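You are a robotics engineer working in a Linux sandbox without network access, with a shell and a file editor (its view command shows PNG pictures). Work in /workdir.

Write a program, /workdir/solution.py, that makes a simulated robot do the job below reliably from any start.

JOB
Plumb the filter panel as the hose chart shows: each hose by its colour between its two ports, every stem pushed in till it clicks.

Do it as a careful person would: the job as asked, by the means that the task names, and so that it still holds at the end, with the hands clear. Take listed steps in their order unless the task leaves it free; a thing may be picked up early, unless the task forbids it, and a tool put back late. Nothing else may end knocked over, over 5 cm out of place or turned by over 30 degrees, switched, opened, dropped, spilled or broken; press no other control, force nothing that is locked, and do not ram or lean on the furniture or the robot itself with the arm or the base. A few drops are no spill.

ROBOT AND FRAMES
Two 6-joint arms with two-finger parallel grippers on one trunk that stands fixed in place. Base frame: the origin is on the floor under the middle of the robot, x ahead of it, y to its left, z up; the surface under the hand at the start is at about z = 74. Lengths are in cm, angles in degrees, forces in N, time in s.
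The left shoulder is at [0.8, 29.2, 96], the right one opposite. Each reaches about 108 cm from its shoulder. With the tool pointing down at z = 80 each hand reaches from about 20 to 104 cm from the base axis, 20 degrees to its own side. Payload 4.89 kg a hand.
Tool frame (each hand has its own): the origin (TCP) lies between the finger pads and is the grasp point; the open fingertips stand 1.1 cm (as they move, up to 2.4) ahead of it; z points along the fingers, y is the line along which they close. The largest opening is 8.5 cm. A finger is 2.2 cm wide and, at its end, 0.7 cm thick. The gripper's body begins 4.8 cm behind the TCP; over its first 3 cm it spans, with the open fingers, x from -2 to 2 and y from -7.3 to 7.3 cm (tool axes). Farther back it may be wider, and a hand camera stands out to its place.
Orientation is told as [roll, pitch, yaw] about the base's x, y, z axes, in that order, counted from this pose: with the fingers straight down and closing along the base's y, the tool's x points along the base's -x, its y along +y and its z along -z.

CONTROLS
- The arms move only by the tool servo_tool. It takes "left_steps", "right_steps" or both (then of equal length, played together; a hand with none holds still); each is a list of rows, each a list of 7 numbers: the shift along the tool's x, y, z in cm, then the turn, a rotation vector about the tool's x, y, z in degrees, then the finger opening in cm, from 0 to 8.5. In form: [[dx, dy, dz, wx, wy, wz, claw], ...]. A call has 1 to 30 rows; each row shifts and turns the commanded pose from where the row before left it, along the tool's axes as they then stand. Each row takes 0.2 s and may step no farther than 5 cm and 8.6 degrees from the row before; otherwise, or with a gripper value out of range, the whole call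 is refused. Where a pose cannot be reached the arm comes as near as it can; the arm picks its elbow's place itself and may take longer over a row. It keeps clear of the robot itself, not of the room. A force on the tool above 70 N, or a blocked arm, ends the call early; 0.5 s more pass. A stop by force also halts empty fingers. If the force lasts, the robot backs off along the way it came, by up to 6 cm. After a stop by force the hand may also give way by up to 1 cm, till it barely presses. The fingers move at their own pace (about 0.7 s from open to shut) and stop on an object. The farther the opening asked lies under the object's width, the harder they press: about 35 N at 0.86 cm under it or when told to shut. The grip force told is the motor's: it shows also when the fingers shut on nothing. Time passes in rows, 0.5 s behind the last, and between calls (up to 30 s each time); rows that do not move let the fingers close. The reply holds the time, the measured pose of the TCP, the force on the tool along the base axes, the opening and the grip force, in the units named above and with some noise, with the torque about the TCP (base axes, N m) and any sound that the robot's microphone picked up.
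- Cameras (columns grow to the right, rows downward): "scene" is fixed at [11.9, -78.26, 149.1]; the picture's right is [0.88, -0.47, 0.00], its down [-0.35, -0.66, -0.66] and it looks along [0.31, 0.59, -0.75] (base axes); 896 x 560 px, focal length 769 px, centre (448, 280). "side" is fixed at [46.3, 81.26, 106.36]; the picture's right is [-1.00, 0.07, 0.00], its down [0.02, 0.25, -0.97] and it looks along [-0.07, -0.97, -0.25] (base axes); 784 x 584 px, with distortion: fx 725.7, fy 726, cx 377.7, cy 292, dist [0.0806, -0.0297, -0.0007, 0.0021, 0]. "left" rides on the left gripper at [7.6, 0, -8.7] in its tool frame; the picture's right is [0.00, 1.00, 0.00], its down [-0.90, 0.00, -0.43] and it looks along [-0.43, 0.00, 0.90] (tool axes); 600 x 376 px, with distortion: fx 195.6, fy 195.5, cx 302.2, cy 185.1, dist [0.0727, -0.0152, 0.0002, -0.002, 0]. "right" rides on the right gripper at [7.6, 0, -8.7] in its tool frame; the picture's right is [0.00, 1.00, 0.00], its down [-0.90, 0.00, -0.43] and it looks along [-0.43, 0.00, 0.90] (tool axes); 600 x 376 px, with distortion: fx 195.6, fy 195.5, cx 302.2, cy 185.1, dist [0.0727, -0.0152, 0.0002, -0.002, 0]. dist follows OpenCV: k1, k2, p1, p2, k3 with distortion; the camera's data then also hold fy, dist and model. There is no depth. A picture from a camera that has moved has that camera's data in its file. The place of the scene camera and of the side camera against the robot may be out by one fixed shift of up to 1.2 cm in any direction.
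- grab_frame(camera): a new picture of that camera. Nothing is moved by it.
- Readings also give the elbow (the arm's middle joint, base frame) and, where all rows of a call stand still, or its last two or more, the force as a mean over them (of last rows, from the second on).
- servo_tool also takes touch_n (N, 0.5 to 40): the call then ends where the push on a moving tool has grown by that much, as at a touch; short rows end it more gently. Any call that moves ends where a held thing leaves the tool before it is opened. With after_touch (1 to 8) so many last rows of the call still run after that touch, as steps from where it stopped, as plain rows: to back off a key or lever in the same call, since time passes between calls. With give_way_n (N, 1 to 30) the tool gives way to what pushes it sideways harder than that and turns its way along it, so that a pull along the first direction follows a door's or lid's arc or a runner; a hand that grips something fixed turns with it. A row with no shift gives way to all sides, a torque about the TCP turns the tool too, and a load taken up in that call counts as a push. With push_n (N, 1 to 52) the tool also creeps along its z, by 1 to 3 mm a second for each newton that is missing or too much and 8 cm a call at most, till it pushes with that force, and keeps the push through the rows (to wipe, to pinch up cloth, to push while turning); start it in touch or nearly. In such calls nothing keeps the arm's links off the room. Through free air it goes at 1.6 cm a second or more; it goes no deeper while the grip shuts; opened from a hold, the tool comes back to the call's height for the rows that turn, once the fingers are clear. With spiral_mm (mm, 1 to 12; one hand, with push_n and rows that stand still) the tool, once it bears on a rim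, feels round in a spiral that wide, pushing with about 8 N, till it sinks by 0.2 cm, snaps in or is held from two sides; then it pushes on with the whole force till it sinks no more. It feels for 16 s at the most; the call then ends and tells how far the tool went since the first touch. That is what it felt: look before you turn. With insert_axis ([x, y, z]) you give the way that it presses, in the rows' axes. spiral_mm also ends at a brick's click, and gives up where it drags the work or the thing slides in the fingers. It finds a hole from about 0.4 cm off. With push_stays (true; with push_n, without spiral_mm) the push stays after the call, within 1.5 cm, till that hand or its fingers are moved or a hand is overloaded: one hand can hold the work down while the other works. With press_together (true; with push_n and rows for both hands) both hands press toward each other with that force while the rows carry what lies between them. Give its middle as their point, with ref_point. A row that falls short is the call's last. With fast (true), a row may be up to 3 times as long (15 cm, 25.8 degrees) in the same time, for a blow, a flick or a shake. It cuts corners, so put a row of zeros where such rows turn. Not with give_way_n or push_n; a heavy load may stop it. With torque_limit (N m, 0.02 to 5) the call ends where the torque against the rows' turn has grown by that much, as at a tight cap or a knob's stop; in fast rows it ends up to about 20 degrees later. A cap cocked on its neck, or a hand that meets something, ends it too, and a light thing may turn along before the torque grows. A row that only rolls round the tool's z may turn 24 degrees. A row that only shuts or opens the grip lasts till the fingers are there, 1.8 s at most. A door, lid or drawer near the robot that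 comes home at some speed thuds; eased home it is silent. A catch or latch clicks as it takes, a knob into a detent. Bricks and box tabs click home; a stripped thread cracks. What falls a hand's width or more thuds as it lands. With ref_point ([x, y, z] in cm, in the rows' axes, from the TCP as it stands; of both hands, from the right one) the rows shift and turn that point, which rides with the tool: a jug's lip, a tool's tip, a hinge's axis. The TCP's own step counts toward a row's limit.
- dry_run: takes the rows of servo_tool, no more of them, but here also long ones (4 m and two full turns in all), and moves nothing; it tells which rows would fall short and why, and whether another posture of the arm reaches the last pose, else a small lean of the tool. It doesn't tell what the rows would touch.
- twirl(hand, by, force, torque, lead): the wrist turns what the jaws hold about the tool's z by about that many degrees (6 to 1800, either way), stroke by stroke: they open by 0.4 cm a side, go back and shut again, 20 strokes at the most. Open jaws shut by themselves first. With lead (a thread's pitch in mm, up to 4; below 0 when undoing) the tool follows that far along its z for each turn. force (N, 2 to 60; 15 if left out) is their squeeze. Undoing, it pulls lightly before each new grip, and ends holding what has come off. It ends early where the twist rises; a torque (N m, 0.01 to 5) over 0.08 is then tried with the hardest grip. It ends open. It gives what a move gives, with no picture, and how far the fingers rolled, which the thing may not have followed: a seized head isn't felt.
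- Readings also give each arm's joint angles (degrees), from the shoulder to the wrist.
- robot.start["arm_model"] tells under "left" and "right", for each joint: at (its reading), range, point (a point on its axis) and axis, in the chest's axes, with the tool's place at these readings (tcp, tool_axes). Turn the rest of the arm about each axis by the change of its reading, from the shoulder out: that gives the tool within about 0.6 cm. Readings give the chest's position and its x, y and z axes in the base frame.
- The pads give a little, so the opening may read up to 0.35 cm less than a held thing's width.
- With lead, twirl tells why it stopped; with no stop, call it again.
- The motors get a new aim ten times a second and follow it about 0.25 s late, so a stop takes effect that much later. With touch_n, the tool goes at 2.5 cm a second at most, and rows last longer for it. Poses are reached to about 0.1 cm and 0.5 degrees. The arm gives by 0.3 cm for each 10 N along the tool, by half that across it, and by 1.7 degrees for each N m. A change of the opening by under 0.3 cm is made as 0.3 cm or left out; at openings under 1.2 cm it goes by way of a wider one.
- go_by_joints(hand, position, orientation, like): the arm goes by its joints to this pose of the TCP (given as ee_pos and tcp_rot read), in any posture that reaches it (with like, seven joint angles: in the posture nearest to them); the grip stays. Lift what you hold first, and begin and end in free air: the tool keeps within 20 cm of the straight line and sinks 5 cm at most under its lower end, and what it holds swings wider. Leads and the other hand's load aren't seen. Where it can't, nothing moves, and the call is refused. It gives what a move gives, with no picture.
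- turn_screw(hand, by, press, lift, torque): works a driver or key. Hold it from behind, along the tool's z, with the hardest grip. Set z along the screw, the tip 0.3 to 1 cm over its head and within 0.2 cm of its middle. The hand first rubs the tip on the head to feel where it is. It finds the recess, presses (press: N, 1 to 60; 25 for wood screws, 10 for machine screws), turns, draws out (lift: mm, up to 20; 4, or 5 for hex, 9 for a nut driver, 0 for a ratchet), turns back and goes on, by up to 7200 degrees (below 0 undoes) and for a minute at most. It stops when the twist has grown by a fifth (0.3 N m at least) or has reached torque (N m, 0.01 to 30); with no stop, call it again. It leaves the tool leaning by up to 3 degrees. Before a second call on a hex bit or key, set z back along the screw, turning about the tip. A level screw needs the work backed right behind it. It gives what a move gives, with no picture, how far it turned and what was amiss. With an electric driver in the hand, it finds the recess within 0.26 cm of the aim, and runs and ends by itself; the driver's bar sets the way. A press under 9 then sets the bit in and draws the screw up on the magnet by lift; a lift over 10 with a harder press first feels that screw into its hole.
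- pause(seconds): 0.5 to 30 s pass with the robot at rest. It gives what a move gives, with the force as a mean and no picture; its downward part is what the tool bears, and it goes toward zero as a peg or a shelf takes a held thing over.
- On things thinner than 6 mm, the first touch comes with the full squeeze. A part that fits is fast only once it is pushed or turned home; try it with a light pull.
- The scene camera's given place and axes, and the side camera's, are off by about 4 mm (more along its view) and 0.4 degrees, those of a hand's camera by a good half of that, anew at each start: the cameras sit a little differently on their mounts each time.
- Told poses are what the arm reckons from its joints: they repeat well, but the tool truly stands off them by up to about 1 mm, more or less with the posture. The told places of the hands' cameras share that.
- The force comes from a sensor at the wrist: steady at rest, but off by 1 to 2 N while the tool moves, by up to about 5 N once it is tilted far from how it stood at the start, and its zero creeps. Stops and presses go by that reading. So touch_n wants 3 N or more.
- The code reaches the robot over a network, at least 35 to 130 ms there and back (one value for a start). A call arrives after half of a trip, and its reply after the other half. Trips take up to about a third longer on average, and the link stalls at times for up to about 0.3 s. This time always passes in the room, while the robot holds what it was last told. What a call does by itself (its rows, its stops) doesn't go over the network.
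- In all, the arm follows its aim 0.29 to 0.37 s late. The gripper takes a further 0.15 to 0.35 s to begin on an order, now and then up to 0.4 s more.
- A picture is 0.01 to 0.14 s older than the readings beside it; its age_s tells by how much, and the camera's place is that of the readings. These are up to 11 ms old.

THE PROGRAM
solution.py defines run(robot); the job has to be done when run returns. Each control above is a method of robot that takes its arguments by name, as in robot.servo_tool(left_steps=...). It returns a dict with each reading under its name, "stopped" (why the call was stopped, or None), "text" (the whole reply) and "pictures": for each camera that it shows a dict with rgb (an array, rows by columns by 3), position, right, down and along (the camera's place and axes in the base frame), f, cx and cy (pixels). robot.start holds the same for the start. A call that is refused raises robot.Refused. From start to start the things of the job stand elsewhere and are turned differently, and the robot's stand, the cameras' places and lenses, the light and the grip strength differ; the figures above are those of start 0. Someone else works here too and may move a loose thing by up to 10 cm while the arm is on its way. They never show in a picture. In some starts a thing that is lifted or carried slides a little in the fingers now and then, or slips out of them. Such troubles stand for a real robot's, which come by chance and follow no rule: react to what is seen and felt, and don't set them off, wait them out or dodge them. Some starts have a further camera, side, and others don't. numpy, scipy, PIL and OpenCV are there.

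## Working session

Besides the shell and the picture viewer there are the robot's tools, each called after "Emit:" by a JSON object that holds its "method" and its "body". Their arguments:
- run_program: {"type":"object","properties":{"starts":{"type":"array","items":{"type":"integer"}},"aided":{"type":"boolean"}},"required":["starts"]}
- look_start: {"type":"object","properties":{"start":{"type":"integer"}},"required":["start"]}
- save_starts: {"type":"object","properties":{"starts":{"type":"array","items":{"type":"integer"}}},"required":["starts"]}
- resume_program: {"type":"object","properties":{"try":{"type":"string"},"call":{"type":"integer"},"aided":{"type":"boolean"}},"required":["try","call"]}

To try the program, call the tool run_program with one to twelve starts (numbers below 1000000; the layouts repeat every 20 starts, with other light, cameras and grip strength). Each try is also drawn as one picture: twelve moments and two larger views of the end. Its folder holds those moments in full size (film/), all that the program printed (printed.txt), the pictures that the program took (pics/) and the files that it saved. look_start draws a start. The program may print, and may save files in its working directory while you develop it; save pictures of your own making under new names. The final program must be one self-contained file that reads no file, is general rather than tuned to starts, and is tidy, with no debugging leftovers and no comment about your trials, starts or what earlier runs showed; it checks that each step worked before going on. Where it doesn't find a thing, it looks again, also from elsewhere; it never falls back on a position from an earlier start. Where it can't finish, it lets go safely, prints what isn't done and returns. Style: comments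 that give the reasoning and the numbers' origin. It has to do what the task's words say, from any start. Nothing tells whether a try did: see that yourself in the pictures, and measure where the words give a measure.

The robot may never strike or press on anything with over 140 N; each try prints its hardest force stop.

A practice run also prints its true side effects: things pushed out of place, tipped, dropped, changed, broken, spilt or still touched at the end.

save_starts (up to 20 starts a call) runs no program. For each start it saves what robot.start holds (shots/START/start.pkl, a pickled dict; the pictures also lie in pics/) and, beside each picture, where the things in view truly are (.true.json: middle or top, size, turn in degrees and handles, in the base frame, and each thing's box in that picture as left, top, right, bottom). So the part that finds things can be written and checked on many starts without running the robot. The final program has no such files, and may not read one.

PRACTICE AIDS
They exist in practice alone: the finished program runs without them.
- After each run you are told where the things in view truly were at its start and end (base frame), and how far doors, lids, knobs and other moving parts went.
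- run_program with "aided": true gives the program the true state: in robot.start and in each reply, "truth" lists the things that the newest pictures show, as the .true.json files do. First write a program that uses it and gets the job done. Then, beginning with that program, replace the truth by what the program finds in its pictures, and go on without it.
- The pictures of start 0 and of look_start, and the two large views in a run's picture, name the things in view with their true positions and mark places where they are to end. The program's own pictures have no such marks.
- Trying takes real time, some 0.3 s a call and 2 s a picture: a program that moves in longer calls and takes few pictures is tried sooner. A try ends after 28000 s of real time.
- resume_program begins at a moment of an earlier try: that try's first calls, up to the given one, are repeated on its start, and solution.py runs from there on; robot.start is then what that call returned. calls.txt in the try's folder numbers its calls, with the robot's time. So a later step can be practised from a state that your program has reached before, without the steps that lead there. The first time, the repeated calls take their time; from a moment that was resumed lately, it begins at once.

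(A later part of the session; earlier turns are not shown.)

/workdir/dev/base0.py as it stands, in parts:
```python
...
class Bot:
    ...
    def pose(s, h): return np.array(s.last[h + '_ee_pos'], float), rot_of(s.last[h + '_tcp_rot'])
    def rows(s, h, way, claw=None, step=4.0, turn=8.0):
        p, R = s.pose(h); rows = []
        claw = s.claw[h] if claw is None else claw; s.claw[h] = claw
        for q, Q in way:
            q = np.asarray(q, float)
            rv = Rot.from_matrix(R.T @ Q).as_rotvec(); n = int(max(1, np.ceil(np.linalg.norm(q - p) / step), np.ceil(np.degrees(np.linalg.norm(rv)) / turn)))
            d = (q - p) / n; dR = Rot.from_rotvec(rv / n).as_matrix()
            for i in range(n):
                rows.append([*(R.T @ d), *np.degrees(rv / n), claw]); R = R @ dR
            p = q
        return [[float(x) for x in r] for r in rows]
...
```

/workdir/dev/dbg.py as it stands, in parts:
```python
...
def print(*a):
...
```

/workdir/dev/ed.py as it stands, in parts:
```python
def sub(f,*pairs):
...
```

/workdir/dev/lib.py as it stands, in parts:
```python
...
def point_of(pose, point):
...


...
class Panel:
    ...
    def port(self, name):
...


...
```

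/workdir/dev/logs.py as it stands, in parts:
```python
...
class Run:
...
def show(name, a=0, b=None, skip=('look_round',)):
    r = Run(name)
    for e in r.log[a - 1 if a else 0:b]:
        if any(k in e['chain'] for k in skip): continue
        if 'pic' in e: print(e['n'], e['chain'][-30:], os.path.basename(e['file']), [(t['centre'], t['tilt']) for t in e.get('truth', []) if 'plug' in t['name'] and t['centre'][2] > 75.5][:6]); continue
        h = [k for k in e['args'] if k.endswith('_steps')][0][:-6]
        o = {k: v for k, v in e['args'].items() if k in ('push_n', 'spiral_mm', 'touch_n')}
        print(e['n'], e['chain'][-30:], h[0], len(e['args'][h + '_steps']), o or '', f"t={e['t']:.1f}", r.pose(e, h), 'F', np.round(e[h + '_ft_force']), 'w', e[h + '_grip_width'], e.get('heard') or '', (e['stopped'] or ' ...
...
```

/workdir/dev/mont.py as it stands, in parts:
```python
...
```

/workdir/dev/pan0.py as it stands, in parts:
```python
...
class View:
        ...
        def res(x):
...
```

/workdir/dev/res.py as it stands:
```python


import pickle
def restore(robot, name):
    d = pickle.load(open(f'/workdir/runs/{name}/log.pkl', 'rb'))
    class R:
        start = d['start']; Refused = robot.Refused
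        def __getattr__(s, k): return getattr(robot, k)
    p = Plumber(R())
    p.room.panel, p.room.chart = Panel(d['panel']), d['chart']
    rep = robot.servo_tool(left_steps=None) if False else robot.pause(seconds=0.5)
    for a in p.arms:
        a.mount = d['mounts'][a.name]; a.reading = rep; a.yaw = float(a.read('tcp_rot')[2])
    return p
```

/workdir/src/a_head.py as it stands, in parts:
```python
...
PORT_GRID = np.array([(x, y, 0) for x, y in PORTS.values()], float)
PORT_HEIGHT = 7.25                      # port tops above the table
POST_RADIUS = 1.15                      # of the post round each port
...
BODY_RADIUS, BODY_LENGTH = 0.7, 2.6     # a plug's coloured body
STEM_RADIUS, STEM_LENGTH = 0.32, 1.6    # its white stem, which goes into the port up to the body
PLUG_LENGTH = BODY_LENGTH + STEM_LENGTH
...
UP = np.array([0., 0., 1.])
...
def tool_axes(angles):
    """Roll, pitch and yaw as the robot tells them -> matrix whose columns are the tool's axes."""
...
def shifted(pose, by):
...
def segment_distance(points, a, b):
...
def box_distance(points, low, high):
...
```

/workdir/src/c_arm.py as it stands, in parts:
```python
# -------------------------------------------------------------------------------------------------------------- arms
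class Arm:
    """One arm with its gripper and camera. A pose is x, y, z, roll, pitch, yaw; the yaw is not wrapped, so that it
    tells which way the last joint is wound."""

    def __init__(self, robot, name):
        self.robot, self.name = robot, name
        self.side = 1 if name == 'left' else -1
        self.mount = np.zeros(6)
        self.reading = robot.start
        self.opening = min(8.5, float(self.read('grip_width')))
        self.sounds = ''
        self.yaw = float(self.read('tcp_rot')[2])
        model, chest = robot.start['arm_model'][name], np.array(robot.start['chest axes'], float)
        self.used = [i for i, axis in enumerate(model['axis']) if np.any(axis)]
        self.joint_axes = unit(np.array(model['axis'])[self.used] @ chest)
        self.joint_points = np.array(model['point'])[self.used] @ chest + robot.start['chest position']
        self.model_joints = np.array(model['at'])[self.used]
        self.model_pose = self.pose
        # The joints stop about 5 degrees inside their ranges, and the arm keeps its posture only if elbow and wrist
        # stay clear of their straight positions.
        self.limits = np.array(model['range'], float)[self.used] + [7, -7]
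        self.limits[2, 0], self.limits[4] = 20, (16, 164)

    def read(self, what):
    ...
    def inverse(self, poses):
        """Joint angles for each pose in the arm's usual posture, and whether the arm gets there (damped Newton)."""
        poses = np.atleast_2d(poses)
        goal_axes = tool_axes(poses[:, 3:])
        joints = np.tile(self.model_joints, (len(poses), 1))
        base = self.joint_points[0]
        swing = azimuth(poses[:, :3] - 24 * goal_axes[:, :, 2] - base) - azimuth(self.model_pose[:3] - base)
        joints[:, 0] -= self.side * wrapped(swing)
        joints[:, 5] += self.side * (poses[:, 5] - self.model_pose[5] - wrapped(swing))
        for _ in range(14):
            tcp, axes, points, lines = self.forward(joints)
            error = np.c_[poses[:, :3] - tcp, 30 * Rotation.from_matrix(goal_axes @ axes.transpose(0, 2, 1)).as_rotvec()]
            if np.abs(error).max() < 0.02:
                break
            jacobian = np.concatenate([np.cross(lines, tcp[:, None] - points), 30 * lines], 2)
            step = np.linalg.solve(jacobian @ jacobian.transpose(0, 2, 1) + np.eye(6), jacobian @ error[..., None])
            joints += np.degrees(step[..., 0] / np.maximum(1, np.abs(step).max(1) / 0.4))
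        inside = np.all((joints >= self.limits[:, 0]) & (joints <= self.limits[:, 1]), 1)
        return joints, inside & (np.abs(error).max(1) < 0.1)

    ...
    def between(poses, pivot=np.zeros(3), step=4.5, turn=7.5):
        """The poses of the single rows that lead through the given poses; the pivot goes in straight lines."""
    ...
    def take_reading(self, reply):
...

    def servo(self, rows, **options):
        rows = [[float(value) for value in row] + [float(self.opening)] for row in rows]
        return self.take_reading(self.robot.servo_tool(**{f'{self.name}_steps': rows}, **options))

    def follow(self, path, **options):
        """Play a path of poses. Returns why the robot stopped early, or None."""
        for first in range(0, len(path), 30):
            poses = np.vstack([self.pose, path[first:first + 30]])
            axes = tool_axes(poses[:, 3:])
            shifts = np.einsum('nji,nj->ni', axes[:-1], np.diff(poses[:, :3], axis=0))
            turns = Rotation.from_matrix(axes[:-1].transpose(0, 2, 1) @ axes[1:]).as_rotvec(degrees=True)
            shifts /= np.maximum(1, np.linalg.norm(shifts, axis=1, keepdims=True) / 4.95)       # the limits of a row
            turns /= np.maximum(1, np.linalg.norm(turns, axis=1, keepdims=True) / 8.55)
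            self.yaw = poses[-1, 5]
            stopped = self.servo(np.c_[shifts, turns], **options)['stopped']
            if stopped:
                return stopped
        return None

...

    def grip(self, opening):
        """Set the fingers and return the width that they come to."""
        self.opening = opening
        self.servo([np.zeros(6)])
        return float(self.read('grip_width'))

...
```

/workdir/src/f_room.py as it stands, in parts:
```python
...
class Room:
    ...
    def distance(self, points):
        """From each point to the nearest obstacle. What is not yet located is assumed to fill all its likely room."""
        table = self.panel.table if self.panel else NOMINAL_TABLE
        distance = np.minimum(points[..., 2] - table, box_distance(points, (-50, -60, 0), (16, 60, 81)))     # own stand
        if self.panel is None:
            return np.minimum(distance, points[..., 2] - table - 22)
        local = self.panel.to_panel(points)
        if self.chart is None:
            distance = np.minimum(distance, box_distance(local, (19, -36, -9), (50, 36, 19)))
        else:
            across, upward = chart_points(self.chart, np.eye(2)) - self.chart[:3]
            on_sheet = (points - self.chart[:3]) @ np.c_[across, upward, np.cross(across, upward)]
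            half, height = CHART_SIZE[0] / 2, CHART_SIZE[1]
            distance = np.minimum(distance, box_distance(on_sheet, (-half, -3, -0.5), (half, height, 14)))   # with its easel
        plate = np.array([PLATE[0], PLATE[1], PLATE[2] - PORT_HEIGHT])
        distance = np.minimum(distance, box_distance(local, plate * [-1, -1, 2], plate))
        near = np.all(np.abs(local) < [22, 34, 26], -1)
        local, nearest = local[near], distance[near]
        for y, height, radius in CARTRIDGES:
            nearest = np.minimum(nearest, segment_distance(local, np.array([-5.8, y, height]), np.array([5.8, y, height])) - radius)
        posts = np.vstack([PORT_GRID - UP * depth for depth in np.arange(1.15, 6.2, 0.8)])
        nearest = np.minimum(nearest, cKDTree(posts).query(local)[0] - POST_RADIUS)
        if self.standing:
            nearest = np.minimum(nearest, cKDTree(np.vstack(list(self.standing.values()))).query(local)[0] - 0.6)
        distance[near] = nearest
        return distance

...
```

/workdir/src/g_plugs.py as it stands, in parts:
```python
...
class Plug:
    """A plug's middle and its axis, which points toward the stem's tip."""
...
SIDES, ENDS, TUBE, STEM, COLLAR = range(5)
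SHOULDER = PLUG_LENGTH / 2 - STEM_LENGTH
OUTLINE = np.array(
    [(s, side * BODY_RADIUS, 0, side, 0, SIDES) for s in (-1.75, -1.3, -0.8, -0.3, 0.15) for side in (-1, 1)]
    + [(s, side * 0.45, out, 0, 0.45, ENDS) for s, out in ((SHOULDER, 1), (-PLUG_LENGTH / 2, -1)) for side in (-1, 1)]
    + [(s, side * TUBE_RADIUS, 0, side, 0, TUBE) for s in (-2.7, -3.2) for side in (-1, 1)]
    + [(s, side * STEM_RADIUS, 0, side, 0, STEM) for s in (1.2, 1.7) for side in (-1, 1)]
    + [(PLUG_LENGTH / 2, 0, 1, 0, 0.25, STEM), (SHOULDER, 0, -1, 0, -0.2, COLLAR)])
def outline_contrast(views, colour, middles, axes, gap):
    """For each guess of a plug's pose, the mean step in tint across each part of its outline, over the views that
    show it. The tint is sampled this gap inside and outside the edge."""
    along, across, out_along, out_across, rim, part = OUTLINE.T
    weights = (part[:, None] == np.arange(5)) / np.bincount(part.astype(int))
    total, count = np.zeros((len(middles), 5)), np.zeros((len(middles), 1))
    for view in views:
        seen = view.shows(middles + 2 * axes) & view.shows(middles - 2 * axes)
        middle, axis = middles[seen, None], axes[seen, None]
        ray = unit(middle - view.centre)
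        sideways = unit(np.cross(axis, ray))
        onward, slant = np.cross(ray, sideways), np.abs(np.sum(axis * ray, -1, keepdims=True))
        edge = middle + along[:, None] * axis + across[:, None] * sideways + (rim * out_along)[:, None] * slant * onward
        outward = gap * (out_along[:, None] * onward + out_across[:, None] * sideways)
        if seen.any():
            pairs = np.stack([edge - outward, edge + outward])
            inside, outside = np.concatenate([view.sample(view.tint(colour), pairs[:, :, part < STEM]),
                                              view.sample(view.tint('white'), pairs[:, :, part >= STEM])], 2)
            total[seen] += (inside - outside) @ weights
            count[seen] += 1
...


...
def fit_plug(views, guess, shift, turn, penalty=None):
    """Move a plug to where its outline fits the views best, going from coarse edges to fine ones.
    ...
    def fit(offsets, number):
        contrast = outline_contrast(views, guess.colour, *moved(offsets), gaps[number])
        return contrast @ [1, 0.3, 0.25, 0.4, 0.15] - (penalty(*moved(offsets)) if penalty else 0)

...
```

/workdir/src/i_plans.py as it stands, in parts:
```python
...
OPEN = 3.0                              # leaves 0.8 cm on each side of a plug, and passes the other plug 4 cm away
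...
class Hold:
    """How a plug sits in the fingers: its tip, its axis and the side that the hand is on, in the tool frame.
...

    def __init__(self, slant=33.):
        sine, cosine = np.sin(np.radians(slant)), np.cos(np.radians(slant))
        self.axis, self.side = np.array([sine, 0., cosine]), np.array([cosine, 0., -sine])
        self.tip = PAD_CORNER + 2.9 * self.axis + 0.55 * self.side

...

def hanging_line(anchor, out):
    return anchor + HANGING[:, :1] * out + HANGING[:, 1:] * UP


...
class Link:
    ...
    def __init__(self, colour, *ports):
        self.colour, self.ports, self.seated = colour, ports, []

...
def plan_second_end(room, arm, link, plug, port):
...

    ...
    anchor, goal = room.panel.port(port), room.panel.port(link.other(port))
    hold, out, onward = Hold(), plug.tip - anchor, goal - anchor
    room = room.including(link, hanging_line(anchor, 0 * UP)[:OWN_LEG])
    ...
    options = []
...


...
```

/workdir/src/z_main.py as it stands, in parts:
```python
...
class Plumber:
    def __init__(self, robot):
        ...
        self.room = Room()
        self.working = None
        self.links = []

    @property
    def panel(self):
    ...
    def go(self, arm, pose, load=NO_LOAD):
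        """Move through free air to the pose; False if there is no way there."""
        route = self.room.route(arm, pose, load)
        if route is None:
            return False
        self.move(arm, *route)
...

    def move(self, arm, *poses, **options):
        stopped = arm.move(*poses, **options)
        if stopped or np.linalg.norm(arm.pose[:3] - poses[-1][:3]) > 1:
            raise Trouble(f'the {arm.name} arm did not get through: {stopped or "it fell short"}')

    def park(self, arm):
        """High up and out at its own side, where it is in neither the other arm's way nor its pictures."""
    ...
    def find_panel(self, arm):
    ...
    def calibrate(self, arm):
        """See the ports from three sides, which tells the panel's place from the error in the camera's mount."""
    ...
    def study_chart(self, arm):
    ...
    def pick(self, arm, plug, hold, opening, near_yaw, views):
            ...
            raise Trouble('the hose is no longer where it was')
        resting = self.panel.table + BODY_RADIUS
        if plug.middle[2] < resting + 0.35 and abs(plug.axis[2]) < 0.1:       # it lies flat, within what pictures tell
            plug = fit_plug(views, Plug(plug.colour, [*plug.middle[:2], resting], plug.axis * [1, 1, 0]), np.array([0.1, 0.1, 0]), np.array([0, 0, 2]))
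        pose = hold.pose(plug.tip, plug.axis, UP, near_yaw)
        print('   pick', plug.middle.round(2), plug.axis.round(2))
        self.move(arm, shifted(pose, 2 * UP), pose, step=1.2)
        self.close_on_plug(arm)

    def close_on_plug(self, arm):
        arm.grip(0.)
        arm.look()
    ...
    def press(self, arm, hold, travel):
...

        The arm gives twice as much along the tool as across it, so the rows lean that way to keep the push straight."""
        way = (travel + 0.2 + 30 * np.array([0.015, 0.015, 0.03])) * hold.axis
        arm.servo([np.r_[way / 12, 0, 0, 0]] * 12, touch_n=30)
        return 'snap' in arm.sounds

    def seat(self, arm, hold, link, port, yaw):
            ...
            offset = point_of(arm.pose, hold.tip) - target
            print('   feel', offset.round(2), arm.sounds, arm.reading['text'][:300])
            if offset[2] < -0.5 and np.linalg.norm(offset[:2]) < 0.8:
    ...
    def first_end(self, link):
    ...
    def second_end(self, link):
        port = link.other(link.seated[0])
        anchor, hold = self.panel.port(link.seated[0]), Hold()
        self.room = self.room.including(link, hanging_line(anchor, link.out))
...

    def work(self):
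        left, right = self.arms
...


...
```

```bash
cd /workdir/dev && python3 - <<'E'
from ed import *
sub('a_head.py',("PORT_HEIGHT = 7.25 ","PORT_HEIGHT = 7.2  "))
sub('g_plugs.py',("return contrast @ [1, 0.3, 0.25, 0.4, 0.15] -","return contrast @ [1, 0.4, 0.3, 0.15, 0] -"),
 ("""    along, across, out_along, out_across, rim, part = OUTLINE.T
""","""    along, across, out_along, out_across, rim, part = OUTLINE.T
    along, across = along + BLUR * out_along, across + BLUR * out_across
"""),
 ("SHOULDER = PLUG_LENGTH / 2 - STEM_LENGTH\n","SHOULDER = PLUG_LENGTH / 2 - STEM_LENGTH\nBLUR = 0.05                             # a strong colour spreads this far over its edge in a picture\n"))
sub('c_arm.py',("self.limits[2, 0], self.limits[4] = 20, (16, 164)","self.limits[1:3, 0], self.limits[4] = (-40, 20), (16, 164)"),
("""        return joints, inside &""","""        shoulder = np.array([10., -35 * self.side, 96])          # the other arm's; dry runs keep the wrist 23 cm from it
        inside &= segment_distance(points[:, 3:], shoulder, shoulder + 40 * UP).min(1) > 23
        return joints, inside &"""))
between('c_arm.py','    def follow(','    def grip(','''    def rows(self, path):
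        """The rows that lead from the present pose through a path of poses."""
        poses = np.vstack([self.pose, path])
        axes = tool_axes(poses[:, 3:])
        shifts = np.einsum('nji,nj->ni', axes[:-1], np.diff(poses[:, :3], axis=0))
        return np.c_[shifts, Rotation.from_matrix(axes[:-1].transpose(0, 2, 1) @ axes[1:]).as_rotvec(degrees=True)]

    def gets_through(self, *poses):
        """Whether the robot's own check, which knows its body, passes the way through the poses."""
        path = self.between([self.pose, *poses], step=8., turn=15.)
        rows = self.rows(path[np.unique(np.linspace(0, len(path) - 1, 30).round().astype(int))])
        try:
            return 'fall short' not in self.robot.dry_run(**{f'{self.name}_steps': self.with_opening(rows)})['text']
        except self.robot.Refused:
            return False

    def move(self, *poses, pivot=np.zeros(3), step=4.5, turn=7.5, **options):
        """Go through the poses. Returns why the robot stopped early, or None."""
        path = self.between([self.pose, *poses], pivot, step, turn)
        for first in range(0, len(path), 30):
            rows = self.rows(path[first:first + 30])
            rows[:, :3] /= np.maximum(1, np.linalg.norm(rows[:, :3], axis=1, keepdims=True) / 4.95)     # the limits of a row
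            rows[:, 3:] /= np.maximum(1, np.linalg.norm(rows[:, 3:], axis=1, keepdims=True) / 8.55)
            self.yaw = path[first:first + 30][-1, 5]
            stopped = self.servo(rows, **options)['stopped']
            if stopped:
                return stopped
        return None

''')
between('c_arm.py','    def servo(','    def rows(','''    def with_opening(self, rows):
        return [[float(value) for value in row] + [float(self.opening)] for row in rows]

    def servo(self, rows, **options):
        return self.take_reading(self.robot.servo_tool(**{f'{self.name}_steps': self.with_opening(rows)}, **options))

''')
sub('f_room.py',("""        distance = np.minimum(points[..., 2] - table, box_distance(points, (-50, -60, 0), (16, 60, 81)))     # own stand
""","""        distance = np.min([points[..., 2] - table, box_distance(points, (-50, -60, 0), (16, 60, 81)),        # own stand
                           box_distance(points, (-50, -25, 0), (9, 25, 104))], 0)                            # and trunk
"""))
sub('i_plans.py',("def __init__(self, slant=33.):","def __init__(self, slant=33., depth=0.55):"),("2.9 * self.axis + 0.55 * self.side","2.9 * self.axis + depth * self.side"),
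 ("hold, out, onward = Hold(),","hold, out, onward = DEEP_HOLD,"),
 ("def hanging_line(","DEEP_HOLD = Hold(depth=1.1)             # for a hanging plug, where no table is in the pads' way\n\n\ndef hanging_line("),
 ("self.colour, self.ports, self.seated = colour, ports, []","self.colour, self.ports, self.seated, self.failures = colour, ports, [], 0"))
sub('z_main.py',("        if route is None:\n","        if route is None or not arm.gets_through(*route):\n"),
("""        stopped = arm.move(*poses, **options)
""","""        stopped = arm.move(*poses, **options)
        if not stopped and np.linalg.norm(arm.pose[:3] - poses[-1][:3]) > 0.3:
            stopped = arm.move(poses[-1], step=1.5)
"""),
("self.panel.port(link.seated[0]), Hold()","self.panel.port(link.seated[0]), DEEP_HOLD"),
("arm.sounds, arm.reading['text'][:300])","arm.sounds, (arm.reading['stopped'] or '')[28:60], arm.reading['t'])"),
("""        way = (travel + 0.2 + 30 * np.array([0.015, 0.015, 0.03])) * hold.axis
        arm.servo([np.r_[way / 12, 0, 0, 0]] * 12, touch_n=30)
""","""        way = (travel + 0.2 + 30 * GIVE) * hold.axis
        if not arm.servo([np.r_[way / 12, 0, 0, 0]] * 12, touch_n=30)['stopped']:
            arm.servo([np.r_[GIVE * (arm.read('ft_force') @ tool_axes(arm.pose[3:])), 0, 0, 0]])        # ease off
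"""),
("        self.working = None\n","        self.working = None\n        self.way_back = None\n"),
("""        self.close_on_plug(arm)

    def close_on_plug""","""        self.close_on_plug(arm)
        self.way_back = [shifted(pose, 9 * UP), shifted(pose, 0.2 * UP)]

    def close_on_plug"""),
("""        self.close_on_plug(arm)
        self.move(arm, shifted(grasp, 1.5""","""        self.close_on_plug(arm)
        self.way_back = [*carry[::-1], grasp]
        self.move(arm, shifted(grasp, 1.5"""),
("""        resting = self.panel.table + BODY_RADIUS
        if plug.middle[2] < resting + 0.35 and abs(plug.axis[2]) < 0.1:       # it lies flat, within what pictures tell
            plug = fit_plug(views, Plug(plug.colour, [*plug.middle[:2], resting], plug.axis * [1, 1, 0]), np.array([0.1, 0.1, 0]), np.array([0, 0, 2]))
""","""        flat = Plug(plug.colour, [*plug.middle[:2], self.panel.table + BODY_RADIUS], plug.axis * [1, 1, 0])
        flat = fit_plug(views, flat, np.array([0.1, 0.1, 0]), np.array([0, 0, 2]))
        if flat.score > plug.score - 0.05 or max(plug.tip[2], plug.root[2]) < flat.middle[2] + 0.4:
            plug = flat                 # it lies on the table, within what pictures can tell
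"""))
sub('c_arm.py',("class Arm:\n","GIVE = np.array([0.015, 0.015, 0.03])   # cm per N along the tool's axes, from the robot's description\n\n\nclass Arm:\n"))
between('z_main.py','    def work(',None,'''    def recover(self):
        """Put back what the hand holds, and get the hand into free air."""
        arm = self.working
        if self.way_back and arm.opening == 0 and arm.grip(0.) > 1.1:
            arm.move(shifted(arm.pose, 3 * UP), step=1.5)
            if self.go(arm, self.way_back[0]):
                arm.move(*self.way_back, step=2, touch_n=10)
        self.way_back = None
        arm.grip(OPEN)
        pose = arm.pose
        arm.move(shifted(pose, 3 * UP - 3 * tool_axes(pose[3:])[:, 2]), step=2)

    def work(self):
        left, right = self.arms
        self.find_panel(right)
        self.calibrate(right)
        self.study_chart(right)
        self.calibrate(left)
        for link in self.links:
            while len(link.seated) < 2 and link.failures < 2:
                print(' ##', link, round(self.working.reading['t']))
                try:
                    self.second_end(link) if link.seated else self.first_end(link)
                except Trouble as trouble:
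                    print(f'{link}: {trouble}')
                    link.failures += 1
                    self.recover()
        self.park(self.working)


def run(robot):
    Plumber(robot).work()
''')
sub('/workdir/dev/logs.py',("        if any(k in e['chain'] for k in skip): continue","        if any(k in e['chain'] for k in skip) or e['call']=='dry_run': continue"))
E
cd /workdir && ./build.sh src/z_main.py dev/dbg.py
```

```text
1251 solution.py
```

Emit:
{"method": "run_program", "body": {"starts": [0,13,2,6,8,9], "aided": true}}

```text
start 0: the program ran to its end; ended at 749 s after 508 calls; force stops 0; side effects: none; picture: runs/029_start0/film.png
truly, at the start (base frame, cm): red hose middle [33.3, 30.3, 74.4]; red hose plug middle [30.8, 21.5, 74.7], turned 4.0 degrees; red hose plug middle [34.8, 21.3, 74.7], turned 173.0 degrees; yellow hose middle [40.6, 25.2, 74.4]; yellow hose plug middle [38.5, 16.3, 74.7], turned 5.0 degrees; yellow hose plug middle [42.5, 16.3, 74.7], turned 174.0 degrees; yellow hose middle [51.3, 30.3, 74.4]; yellow hose plug middle [47.6, 22.0, 74.7], turned -5.0 degrees; yellow hose plug middle [51.5, 21.2, 74.7], turned 163.0 degrees; yellow hose middle [65.6, 23.7, 74.4]; yellow hose plug middle [65.1, 14.5, 74.7], turned 15.0 degrees; yellow hose plug middle [69.0, 15.2, 74.7], turned -176.0 degrees; blue hose middle [32.4, -48.6, 74.4]; blue hose plug middle [32.4, -39.4, 74.7], turned 7.0 degrees; blue hose plug middle [36.3, -40.3, 74.7], turned 139.0 degrees; blue hose middle [47.0, -49.9, 74.4]
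truly, at the end (base frame, cm): red hose middle [44.1, 4.6, 89.9]; red hose plug middle [49.7, 2.5, 81.7], turned 129.0 degrees; red hose plug middle [38.3, 7.9, 81.7], turned -169.0 degrees; yellow hose middle [35.8, -4.7, 89.5]; yellow hose plug middle [35.9, -4.8, 79.8], turned -72.0 degrees; yellow hose plug middle [38.8, -4.0, 81.7], turned -73.0 degrees; yellow hose middle [44.9, -11.9, 89.7]; yellow hose plug middle [50.6, -15.5, 81.7], turned -137.0 degrees; yellow hose plug middle [39.1, -10.0, 81.7], turned 128.0 degrees; yellow hose middle [35.7, 0.6, 89.4]; yellow hose plug middle [35.8, 0.5, 79.8], turned -57.0 degrees; yellow hose plug middle [38.5, 1.9, 81.7], turned -57.0 degrees; blue hose middle [32.2, -48.7, 74.4]; blue hose plug middle [32.3, -39.4, 74.7], turned 162.0 degrees; blue hose plug middle [37.4, -41.0, 74.7], turned -19.0 degrees; blue hose middle [48.3, -17.9, 89.9]
[144] yellow hose SEDIMENT OUT - CARBON IN: there is no way to the hanging plug
[153] yellow hose SEDIMENT OUT - CARBON IN: there is no way to the hanging plug
[201] yellow hose CARBON OUT - PUMP IN: there is no way to the hanging plug
[212] yellow hose CARBON OUT - PUMP IN: there is no way to the hanging plug
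[292] yellow hose PUMP OUT - MEMBRANE IN: the plug does not go into PUMP OUT
[406] blue hose METER OUT - TANK: there is no room to turn the hose upright
[439] blue hose METER OUT - TANK: there is no room to turn the hose upright
real 732

start 13: the program ran to its end; ended at 673 s after 515 calls; force stops 0; side effects: none; picture: runs/029_start13/film.png
truly, at the start (base frame, cm): red hose middle [62.4, 38.2, 74.4]; red hose plug middle [59.1, 29.7, 74.7], turned -2.0 degrees; red hose plug middle [63.1, 29.1, 74.7], turned 167.0 degrees; yellow hose middle [73.3, 38.9, 74.4]; yellow hose plug middle [68.9, 30.9, 74.7], turned -10.0 degrees; yellow hose plug middle [72.8, 29.8, 74.7], turned 159.0 degrees; yellow hose middle [79.7, 36.6, 74.4]; yellow hose plug middle [77.8, 27.8, 74.7], turned 177.0 degrees; yellow hose plug middle [81.8, 27.6, 74.7], turned 174.0 degrees; yellow hose middle [86.7, 40.1, 74.4]; yellow hose plug middle [86.6, 30.9, 74.7], turned 17.0 degrees; yellow hose plug middle [90.5, 31.9, 74.7], turned -172.0 degrees; blue hose middle [59.9, -36.9, 74.4]; blue hose plug middle [57.0, -28.3, 74.7], turned 26.0 degrees; blue hose plug middle [60.9, -27.9, 74.7], turned 157.0 degrees; blue hose middle [75.6, -37.6, 74.4]
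truly, at the end (base frame, cm): red hose middle [81.5, 14.5, 90.3]; red hose plug middle [76.5, 18.5, 81.7], turned -133.0 degrees; red hose plug middle [86.1, 10.2, 81.7], turned -141.0 degrees; yellow hose middle [80.3, 8.7, 90.0]; yellow hose plug middle [84.7, 4.4, 81.7], turned -22.0 degrees; yellow hose plug middle [75.2, 12.7, 81.7], turned -71.0 degrees; yellow hose middle [79.7, 36.6, 74.4]; yellow hose plug middle [77.8, 27.8, 74.7], turned 168.0 degrees; yellow hose plug middle [81.5, 27.6, 74.7], turned 167.0 degrees; yellow hose middle [86.5, -1.3, 87.9]; yellow hose plug middle [82.2, -7.3, 82.4], turned -48.0 degrees; yellow hose plug middle [83.8, 1.7, 78.2], turned -69.0 degrees; blue hose middle [74.9, -14.2, 90.0]; blue hose plug middle [69.9, -10.7, 81.7], turned -94.0 degrees; blue hose plug middle [79.5, -19.0, 81.7], turned -5.0 degrees; blue hose middle [79.0, -9.4, 90.3]
[182] yellow hose CARBON OUT - PUMP IN: there is no room to turn the hose upright
[215] yellow hose CARBON OUT - PUMP IN: there is no room to turn the hose upright
[288] yellow hose PUMP OUT - MEMBRANE IN: the plug does not click in MEMBRANE IN
[317] yellow hose PUMP OUT - MEMBRANE IN: the plug does not go into MEMBRANE IN
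[491] black hose WASTE - DRAIN: the plug does not click in DRAIN
[511] black hose WASTE - DRAIN: no hose to take
real 665

start 2: the program ran to its end; ended at 794 s after 553 calls; force stops 0; side effects: none; picture: runs/029_start2/film.png
truly, at the start (base frame, cm): red hose middle [37.4, 26.3, 74.4]; red hose plug middle [38.7, 17.3, 74.7], turned 28.0 degrees; red hose plug middle [42.5, 18.7, 74.7], turned -164.0 degrees; yellow hose middle [48.1, 25.8, 74.4]; yellow hose plug middle [46.3, 16.8, 74.7], turned 7.0 degrees; yellow hose plug middle [50.3, 16.9, 74.7], turned 176.0 degrees; yellow hose middle [55.5, 28.9, 74.4]; yellow hose plug middle [55.8, 19.8, 74.7], turned 20.0 degrees; yellow hose plug middle [59.7, 20.8, 74.7], turned -171.0 degrees; yellow hose middle [72.4, 25.9, 74.4]; yellow hose plug middle [67.1, 18.4, 74.7], turned -16.0 degrees; yellow hose plug middle [70.8, 16.9, 74.7], turned 152.0 degrees; blue hose middle [35.9, -39.0, 74.4]; blue hose plug middle [36.2, -29.9, 74.7], turned 5.0 degrees; blue hose plug middle [40.1, -30.9, 74.7], turned 139.0 degrees; blue hose middle [53.4, -48.7, 74.4]
truly, at the end (base frame, cm): red hose middle [37.2, 26.6, 74.4]; red hose plug middle [38.8, 17.3, 74.7], turned 26.0 degrees; red hose plug middle [44.0, 20.3, 74.7], turned -149.0 degrees; yellow hose middle [48.6, 25.9, 74.4]; yellow hose plug middle [46.0, 17.1, 74.7], turned 3.0 degrees; yellow hose plug middle [50.2, 16.9, 74.7], turned 172.0 degrees; yellow hose middle [59.5, 0.8, 89.5]; yellow hose plug middle [62.6, -2.7, 81.7], turned 35.0 degrees; yellow hose plug middle [59.3, 5.1, 80.0], turned 22.0 degrees; yellow hose middle [59.7, -4.7, 90.0]; yellow hose plug middle [63.0, -8.7, 82.4], turned 27.0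 degrees; yellow hose plug middle [58.8, -0.9, 80.2], turned 27.0 degrees; blue hose middle [59.4, -23.6, 89.7]; blue hose plug middle [64.3, -26.7, 81.7], turned 16.0 degrees; blue hose plug middle [52.7, -21.5, 81.7], turned -98.0 degrees; blue hose middle [59.4, -18.4, 89.4]
[54] red hose FEED - SEDIMENT IN: there is no room to turn the hose upright
[79] red hose FEED - SEDIMENT IN: no hose to take
[207] yellow hose CARBON OUT - PUMP IN: the plug does not click in PUMP IN
[242] yellow hose CARBON OUT - PUMP IN: the plug does not go into PUMP IN
[279] yellow hose PUMP OUT - MEMBRANE IN: there is no way to PUMP OUT
[315] yellow hose PUMP OUT - MEMBRANE IN: there is no way to PUMP OUT
[369] blue hose PURE - METER IN: the plug does not click in PURE
[413] blue hose PURE - METER IN: the plug does not go into PURE
[529] black hose WASTE - DRAIN: the plug does not click in DRAIN
[549] black hose WASTE - DRAIN: no hose to take
real 833

start 6: the program ran to its end; ended at 176 s after 131 calls; force stops 0; side effects: none; picture: runs/029_start6/film.png
truly, at the start (base frame, cm): red hose middle [31.1, 35.1, 74.4]; red hose plug middle [27.1, 26.9, 74.7], turned -7.0 degrees; red hose plug middle [31.0, 25.9, 74.7], turned 162.0 degrees; yellow hose middle [40.4, 35.0, 74.4]; yellow hose plug middle [38.0, 26.2, 74.7], turned 3.0 degrees; yellow hose plug middle [42.0, 26.0, 74.7], turned 172.0 degrees; yellow hose middle [50.2, 33.2, 74.4]; yellow hose plug middle [47.5, 24.5, 74.7], turned 1.0 degrees; yellow hose plug middle [51.4, 24.1, 74.7], turned 169.0 degrees; yellow hose middle [68.2, 29.6, 74.4]; yellow hose plug middle [66.8, 20.6, 74.7], turned 10.0 degrees; yellow hose plug middle [70.8, 20.9, 74.7], turned 178.0 degrees; blue hose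 middle [37.0, -42.5, 74.4]; blue hose plug middle [31.5, -35.2, 74.7], turned 44.0 degrees; blue hose plug middle [35.1, -33.6, 74.7], turned 178.0 degrees; blue hose middle [44.1, -40.9, 74.4]
truly, at the end (base frame, cm): red hose middle [39.7, 10.1, 90.3]; red hose plug middle [33.6, 11.5, 81.7], turned -89.0 degrees; red hose plug middle [45.8, 8.0, 81.7], turned -87.0 degrees; yellow hose middle [40.4, 35.0, 74.4]; yellow hose plug middle [38.0, 26.2, 74.7], turned 3.0 degrees; yellow hose plug middle [42.0, 26.0, 74.7], turned 172.0 degrees; yellow hose middle [50.1, 2.0, 89.5]; yellow hose plug middle [47.1, 2.2, 81.7], turned -108.0 degrees; yellow hose plug middle [50.0, 1.8, 79.9], turned -107.0 degrees; yellow hose middle [68.2, 29.6, 74.4]; yellow hose plug middle [66.8, 20.6, 74.7], turned 10.0 degrees; yellow hose plug middle [70.8, 20.9, 74.7], turned 178.0 degrees; blue hose middle [37.0, -42.5, 74.4]; blue hose plug middle [31.5, -35.2, 74.7], turned 44.0 degrees; blue hose plug middle [35.1, -33.6, 74.7], turned 178.0 degrees; blue hose middle [44.1, -40.9, 74.4]
CRASH 131 OverflowError('cannot convert float infinity to integer')
real 158

start 8: the program ran to its end; ended at 630 s after 461 calls; force stops 0; side effects: none; picture: runs/029_start8/film.png
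truly, at the start (base frame, cm): red hose middle [41.2, 40.9, 74.4]; red hose plug middle [38.7, 32.2, 74.7], turned 3.0 degrees; red hose plug middle [42.7, 31.9, 74.7], turned 172.0 degrees; yellow hose middle [47.6, 41.0, 74.4]; yellow hose plug middle [46.2, 32.0, 74.7], turned 10.0 degrees; yellow hose plug middle [50.2, 32.2, 74.7], turned 178.0 degrees; yellow hose middle [58.2, 41.7, 74.4]; yellow hose plug middle [54.9, 33.2, 74.7], turned -1.0 degrees; yellow hose plug middle [58.4, 32.7, 74.7], turned 56.0 degrees; yellow hose middle [72.3, 44.8, 74.5]; yellow hose plug middle [73.4, 35.6, 74.8], turned -94.0 degrees; yellow hose plug middle [67.9, 36.6, 74.8], turned -97.0 degrees; blue hose middle [43.2, -30.6, 74.4]; blue hose plug middle [41.4, -21.7, 74.7], turned 18.0 degrees; blue hose plug middle [45.4, -21.7, 74.7], turned 150.0 degrees; blue hose middle [50.4, -34.1, 74.4]
truly, at the end (base frame, cm): red hose middle [53.8, 19.8, 90.0]; red hose plug middle [47.5, 22.3, 81.7], turned 126.0 degrees; red hose plug middle [58.7, 16.5, 81.7], turned -162.0 degrees; yellow hose middle [53.5, 2.5, 89.6]; yellow hose plug middle [59.1, -1.5, 81.7], turned -122.0 degrees; yellow hose plug middle [47.8, 4.3, 81.7], turned 121.0 degrees; yellow hose middle [53.7, 7.8, 90.0]; yellow hose plug middle [59.0, 4.5, 81.7], turned 31.0 degrees; yellow hose plug middle [47.7, 10.3, 81.7], turned -56.0 degrees; yellow hose middle [53.9, 13.8, 90.0]; yellow hose plug middle [47.6, 16.3, 81.7], turned 126.0 degrees; yellow hose plug middle [58.8, 10.5, 81.7], turned -164.0 degrees; blue hose middle [56.6, -3.6, 89.9]; blue hose plug middle [53.5, -1.6, 81.7], turned -64.0 degrees; blue hose plug middle [59.2, -7.4, 81.7], turned 58.0 degrees; blue hose middle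 [49.0, -7.0, 90.0]
[386] blue hose METER OUT - TANK: there is no way to the hanging plug
[394] blue hose METER OUT - TANK: there is no way to the hanging plug
real 668

start 9: the program ran to its end; ended at 656 s after 487 calls; force stops 0; side effects: none; picture: runs/029_start9/film.png
truly, at the start (base frame, cm): red hose middle [42.8, 45.8, 74.4]; red hose plug middle [43.2, 36.7, 74.7], turned 22.0 degrees; red hose plug middle [47.1, 37.8, 74.7], turned -169.0 degrees; yellow hose middle [54.0, 45.8, 74.4]; yellow hose plug middle [52.7, 36.8, 74.7], turned 10.0 degrees; yellow hose plug middle [56.6, 37.0, 74.7], turned 178.0 degrees; yellow hose middle [64.5, 43.5, 74.4]; yellow hose plug middle [62.5, 34.6, 74.7], turned 6.0 degrees; yellow hose plug middle [66.5, 34.6, 74.7], turned 174.0 degrees; yellow hose middle [85.5, 33.0, 74.4]; yellow hose plug middle [81.2, 25.0, 74.7], turned -10.0 degrees; yellow hose plug middle [85.0, 23.8, 74.7], turned 158.0 degrees; blue hose middle [41.8, -30.5, 74.4]; blue hose plug middle [42.6, -21.4, 74.7], turned 1.0 degrees; blue hose plug middle [46.5, -22.6, 74.7], turned 133.0 degrees; blue hose middle [55.8, -30.6, 74.4]
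truly, at the end (base frame, cm): red hose middle [55.7, 23.0, 88.2]; red hose plug middle [56.8, 22.6, 77.8], turned -71.0 degrees; red hose plug middle [60.5, 23.7, 82.4], turned -66.0 degrees; yellow hose middle [64.4, 8.4, 90.0]; yellow hose plug middle [69.0, 4.3, 81.7], turned 20.0 degrees; yellow hose plug middle [58.9, 11.9, 81.7], turned -65.0 degrees; yellow hose middle [65.3, 14.3, 90.0]; yellow hose plug middle [69.9, 10.2, 81.7], turned 20.0 degrees; yellow hose plug middle [59.8, 17.8, 81.7], turned -66.0 degrees; yellow hose middle [63.2, 3.2, 89.6]; yellow hose plug middle [68.1, -1.6, 81.7], turned -131.0 degrees; yellow hose plug middle [58.0, 5.9, 81.7], turned 112.0 degrees; blue hose middle [59.8, -12.6, 86.9]; blue hose plug middle [64.1, -11.5, 78.6], turned -120.0 degrees; blue hose plug middle [66.2, -13.5, 82.4], turned -21.0 degrees; blue hose middle [65.4, -3.5, 89.8]
[74] red hose FEED - SEDIMENT IN: the plug does not click in FEED
[94] red hose FEED - SEDIMENT IN: no hose to take
[394] blue hose METER OUT - TANK: the plug does not click in TANK
[414] blue hose METER OUT - TANK: no hose to take
[467] black hose WASTE - DRAIN: the fingers are 0.0 cm apart, so they hold no plug
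[483] black hose WASTE - DRAIN: the fingers are 0.0 cm apart, so they hold no plug
real 666
```

```bash
cd /workdir/dev && cat > seats.py <<'E'
from logs import *
import sys
def inhand(r,e,last,h,hold):
    pose=r.pose(last,h); A=tool_axes(pose[3:]); mid=point_of(pose,hold.tip-2.1*hold.axis)
    T=[t for t in e.get('truth',[]) if 'plug' in t['name'] and np.linalg.norm(np.array(t['centre'])-mid)<2]
    if not T: return '   -   '
    t=min(T,key=lambda t:np.linalg.norm(np.array(t['centre'])-mid)); d=(np.array(t['centre'])-mid)@A
    return f"({d@hold.axis:+.1f} {d@hold.side:+.1f} {d[1]:+.1f} {t['tilt']}°)"
for name in sys.argv[1:]:
    r=Run(name); L=open(r.dir+'/lines.txt').read().split('\n'); print(name, 'grip', max(e.get('left_gripper_force',0) for e in r.log))
    line=''; last=None
    for e in r.log:
        if 'pic' not in e and e['call']!='dry_run': last=e
        c=e['chain']
        if 'pic' in e and ('close_on' in c or c in ('first_end/look',) or 'seat' in c):
            h=e['args']['camera']; hold=DEEP_HOLD if 'second' in c else Hold()
            if 'close_on' in c:
                if line: print(line)
                line=f"{e['n']:4d} {h[0]} {'B' if 'second' in c else 'A'} w{last[h+'_grip_width']:.2f}"
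            line+=' '+inhand(r,e,last,h,hold)
        for l in L:
            if l.startswith(f"[{e['n']}] ") and any(k in l for k in ('feel','push','shoulder')):
                w=l.split(']',1)[1]; line+=' '+w.split()[0][0]+w[w.index('['):w.index(']')+1].replace('  ',' ')+('*' if 'snap' in w else '')
            if l.startswith(f"[{e['n']}] ") and l.split(']',1)[1][1]!=' ': line+=' !'+l.split(':')[-1]
    print(line)
E
python3 seats.py 029_start13 029_start2 029_start9
```

```text
029_start13 grip 42.5
  54 l A w1.43 (+0.1 +0.0 +0.1 90°) (+0.0 +0.0 +0.1 1°) (+0.0 +0.0 +0.0 0°) f[ 0.03 -0.01 -1.15] p[ 0.09 0.01 -1.67]* (-0.0 +0.1 +0.1 2°)
  81 l B w1.40 (-0.1 +0.1 +0.0 12°) (-0.1 +0.1 -0.0 1°) f[ 0.02 0.08 -1.21] p[ 0.03 0.1 -1.71]* (-0.1 +0.1 +0.0 0°)
 116 l A w1.43 (+0.1 -0.0 +0.1 90°) (+0.0 -0.1 +0.0 1°) (-0.0 -0.0 +0.1 1°) f[ 0.01 -0.06 -1.16] p[-0.01 -0.07 -1.66]* (-0.0 -0.1 +0.0 1°)
 146 l B w1.43 (-0.2 -0.0 +0.0 11°) (-0.2 -0.1 +0.1 0°) f[-0.01 -0.07 -1.34] p[ 0.01 -0.04 -1.85]* (-0.2 -0.1 -0.0 0°)
 181 l A w1.43 (-0.1 -0.0 +0.1 90°) ! there is no room to turn the hose upright
 214 l A w1.43 (-0.0 +0.0 +0.0 90°) ! there is no room to turn the hose upright
 247 l A w1.43 (-0.1 +0.0 +0.0 90°) (-0.1 +0.1 +0.1 0°) (-0.1 +0.0 +0.1 1°) f[ 0.14 -0.07 -1.26] p[ 0.23 -0.03 -1.77]* (-0.1 +0.1 +0.1 1°)
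 274 l B w1.43 (-0.2 +0.1 -0.0 10°) (-0.2 -0.0 +0.0 2°) f[ 0.21 0.05 -1.3 ] p[ 0.19 0.05 -1.44] (-0.2 -0.0 +0.0 1°) s[0.18 0.17 1.7 ] (-0.1 -0.9 +0.0 2°) ! the plug does not click in MEMBRANE IN
 302 l B w1.43 (-0.2 +0.6 +0.1 5°) (-0.2 +0.7 +0.0 21°) f[-0.26 -0.65 -0.21] f[-0.16 -0.52 -0.26] f[-0.14 -0.56 -0.25] ! the plug does not go into MEMBRANE IN
 351 r A w1.43    -       -       -    f[ 0.09 -0.07 -1.28] p[ 0.25 -0.12 -1.8 ]*    -   
 377 r B w1.43    -       -    f[ 0.12 -0.  -1.29] p[ 0.15 0.04 -1.84]*    -   
 411 r A w1.43 (-0.1 +0.1 +0.0 90°) (-0.1 +0.1 +0.0 1°) (-0.1 +0.0 -0.0 0°) f[ 0.13 -0.04 -1.13] p[ 0.29 -0.07 -1.71]* (-0.1 +0.2 -0.0 0°)
 438 r B w1.43 (-0.2 -0.2 -0.0 12°) (-0.2 -0.1 -0.0 1°) f[-0.09 -0.04 -1.31] p[ 0.01 -0.04 -1.85]* (-0.2 -0.1 +0.1 1°)
 472 r A w1.43    -       -       -    f[ 0.03 -0.06 -1.2 ] p[ 0.17 -0.05 -1.34]    -    s[-0.04 -0.03 2.36]    -    ! the plug does not click in DRAIN ! no hose to take
029_start2 grip 32.5
  53 l A w1.44 (-0.5 +0.3 -0.1 90°) ! there is no room to turn the hose upright ! no hose to take
 106 l A w1.44 (-0.2 +0.0 +0.0 90°) (-0.1 -0.0 -0.0 1°) (-0.1 +0.0 -0.0 1°) f[ 0.07 0.08 -1.13] p[-0.  0.18 -1.77]* (-0.1 +0.1 -0.1 1°)
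 132 l B w1.44 (-0.0 -0.1 -0.0 11°) (-0.1 -0.0 -0.1 1°) f[ 0.01 0.09 -1.19] p[ 0.01 0.11 -1.71]* (-0.1 -0.1 -0.1 0°)
 167 l A w1.44 (-0.1 +0.0 +0.1 90°) (+0.0 -0.1 -0.0 1°) (+0.0 +0.1 -0.0 1°) f[ 0.02 0.12 -1.05] p[-0.07 0.22 -1.68]* (-0.1 +0.1 -0.0 0°)
 193 l B w1.44 (-0.3 +0.1 +0.1 11°) (-0.2 +0.1 -0.1 2°) f[-0.  0.39 -1.19] p[-0.01 0.36 -1.43] (-0.2 +0.1 -0.0 3°) s[-0.06 0.27 1.72] (-0.2 -1.0 -0.1 2°) ! the plug does not click in PUMP IN
 227 l B w1.44 (-0.1 +0.0 +0.1 1°) (-0.1 +0.0 -0.1 10°) f[-0.16 -0.68 -0.05] f[-0.02 -0.53 0.03] f[-0.12 -0.82 -0.15] ! the plug does not go into PUMP IN
 275 l A w1.44 (-0.2 -0.0 +0.0 90°) (-0.1 +0.0 +0.0 1°) ! there is no way to PUMP OUT
 311 l A w1.44 (-0.2 -0.0 +0.0 90°) (-0.1 +0.0 -0.0 1°) ! there is no way to PUMP OUT
 350 r A w1.44    -       -       -    f[ 0.09 0.16 -1.09] p[ 0.24 0.25 -1.44]    -    s[-0.02 0.03 2.34]    -    ! the plug does not click in PURE
 396 r A w1.44 (+0.1 -0.0 +0.0 90°) (+0.1 -0.0 -0.0 1°) (+0.1 -0.1 +0.0 1°) f[-1.54 -0.42 -2.92] f[-1.03 -0.21 -2.82] f[-0.85 -0.2 -2.83] ! the plug does not go into PURE
 445 r A w1.44 (+0.0 -0.0 +0.0 90°) (+0.0 +0.0 +0.0 1°) (+0.0 -0.0 +0.1 1°) f[ 0.06 0.3 -1.13] p[ 0.07 0.19 -1.74]* (-0.1 -0.0 -0.0 0°)
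 471 r B w1.44 (-0.1 -0.1 -0.0 11°) (-0.1 +0.0 -0.1 0°) f[ 0.03 0.21 -1.22] p[ 0.02 0.2 -1.7 ]* (-0.1 +0.0 -0.0 1°)
 505 r A w1.44    -       -       -    f[ 0.26 -0.94 -1.66] f[ 0.01 -0.85 -1.63] f[-0.23 -0.49 -1.62] p[-0.2 -0.48 -1.69]    -    s[0.07 0.18 1.43]    -    ! the plug does not click in DRAIN ! no hose to take
029_start9 grip 34.4
  55 l A w1.44 (-0.1 -0.0 -0.0 90°) (-0.1 +0.0 -0.0 4°) (-0.1 +0.1 -0.0 3°) f[-0.12 0.38 -0.7 ] p[-0.08 0.33 -1.6 ] (-0.6 +0.2 -0.0 4°) s[-0.03 0.26 1.66] (-0.2 -0.4 +0.0 2°) ! the plug does not click in FEED ! no hose to take
 121 l A w1.44 (-0.2 -0.1 -0.1 90°) (-0.1 -0.0 -0.0 1°) (-0.1 -0.0 -0.0 1°) f[ 0.01 0.04 -1.24] p[ 0.04 0.01 -1.75]* (-0.1 -0.1 +0.0 0°)
 156 l B w1.44 (-0.4 -0.1 -0.1 10°) (-0.3 -0.1 +0.0 1°) f[ 0.02 -0.07 -1.44] p[ 0.01 -0.06 -2. ]* (-0.4 -0.2 +0.0 0°)
 190 l A w1.44 (-0.1 -0.0 +0.0 90°) (-0.1 +0.0 +0.0 1°) (-0.1 +0.0 -0.1 1°) f[-0.03 0.07 -1.27] p[-0.02 0.08 -1.76]* (-0.1 +0.0 +0.1 0°)
 216 l B w1.44 (-0.2 -0.1 +0.0 11°) (-0.2 -0.0 +0.0 1°) f[-0.03 0.02 -1.38] p[-0.03 0.01 -1.89]* (-0.3 +0.0 -0.0 1°)
 250 l A w1.44 (-0.1 -0.0 +0.0 90°) (-0.2 -0.0 -0.1 1°) (-0.2 +0.0 -0.0 1°) f[-0.06 0.02 -1.28] p[ 0.01 0.06 -1.81]* (-0.2 -0.0 +0.0 1°)
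 278 r B w1.44 (-0.1 -0.0 -0.1 12°) (-0.0 -0.1 +0.0 1°) f[-0.03 0.03 -1.15] p[ 0.02 0.06 -1.64]* (-0.0 -0.0 +0.0 2°)
 313 r A w1.44    -       -       -    f[ 0.03 0.09 -1.24] p[ 0.11 0.19 -1.75]*    -   
 340 r B w1.44    -       -    f[ 0.08 0.13 -1.21] p[ 0.13 0.09 -1.73]*    -   
 375 r A w1.44 (-0.1 +0.1 +0.1 90°) (-0.0 +0.1 -0.0 1°) (-0.1 +0.1 +0.0 1°) f[ 0.04 0.05 -1.19] p[ 0.23 -0.01 -1.44] (-0.3 +0.1 +0.0 3°) s[-0.01 -0.03 2.27] (+0.5 -0.5 -0.0 1°) ! the plug does not click in TANK ! no hose to take
 441 r A w1.44    -       -       -    f[-0.02 0.07 -1.24] p[ 0.08 0.14 -1.79]*    -   
 467 r B w0.00    -    ! the fingers are 0.0 cm apart, so they hold no plug
 483 r B w0.00    -    ! the fingers are 0.0 cm apart, so they hold no plug
```

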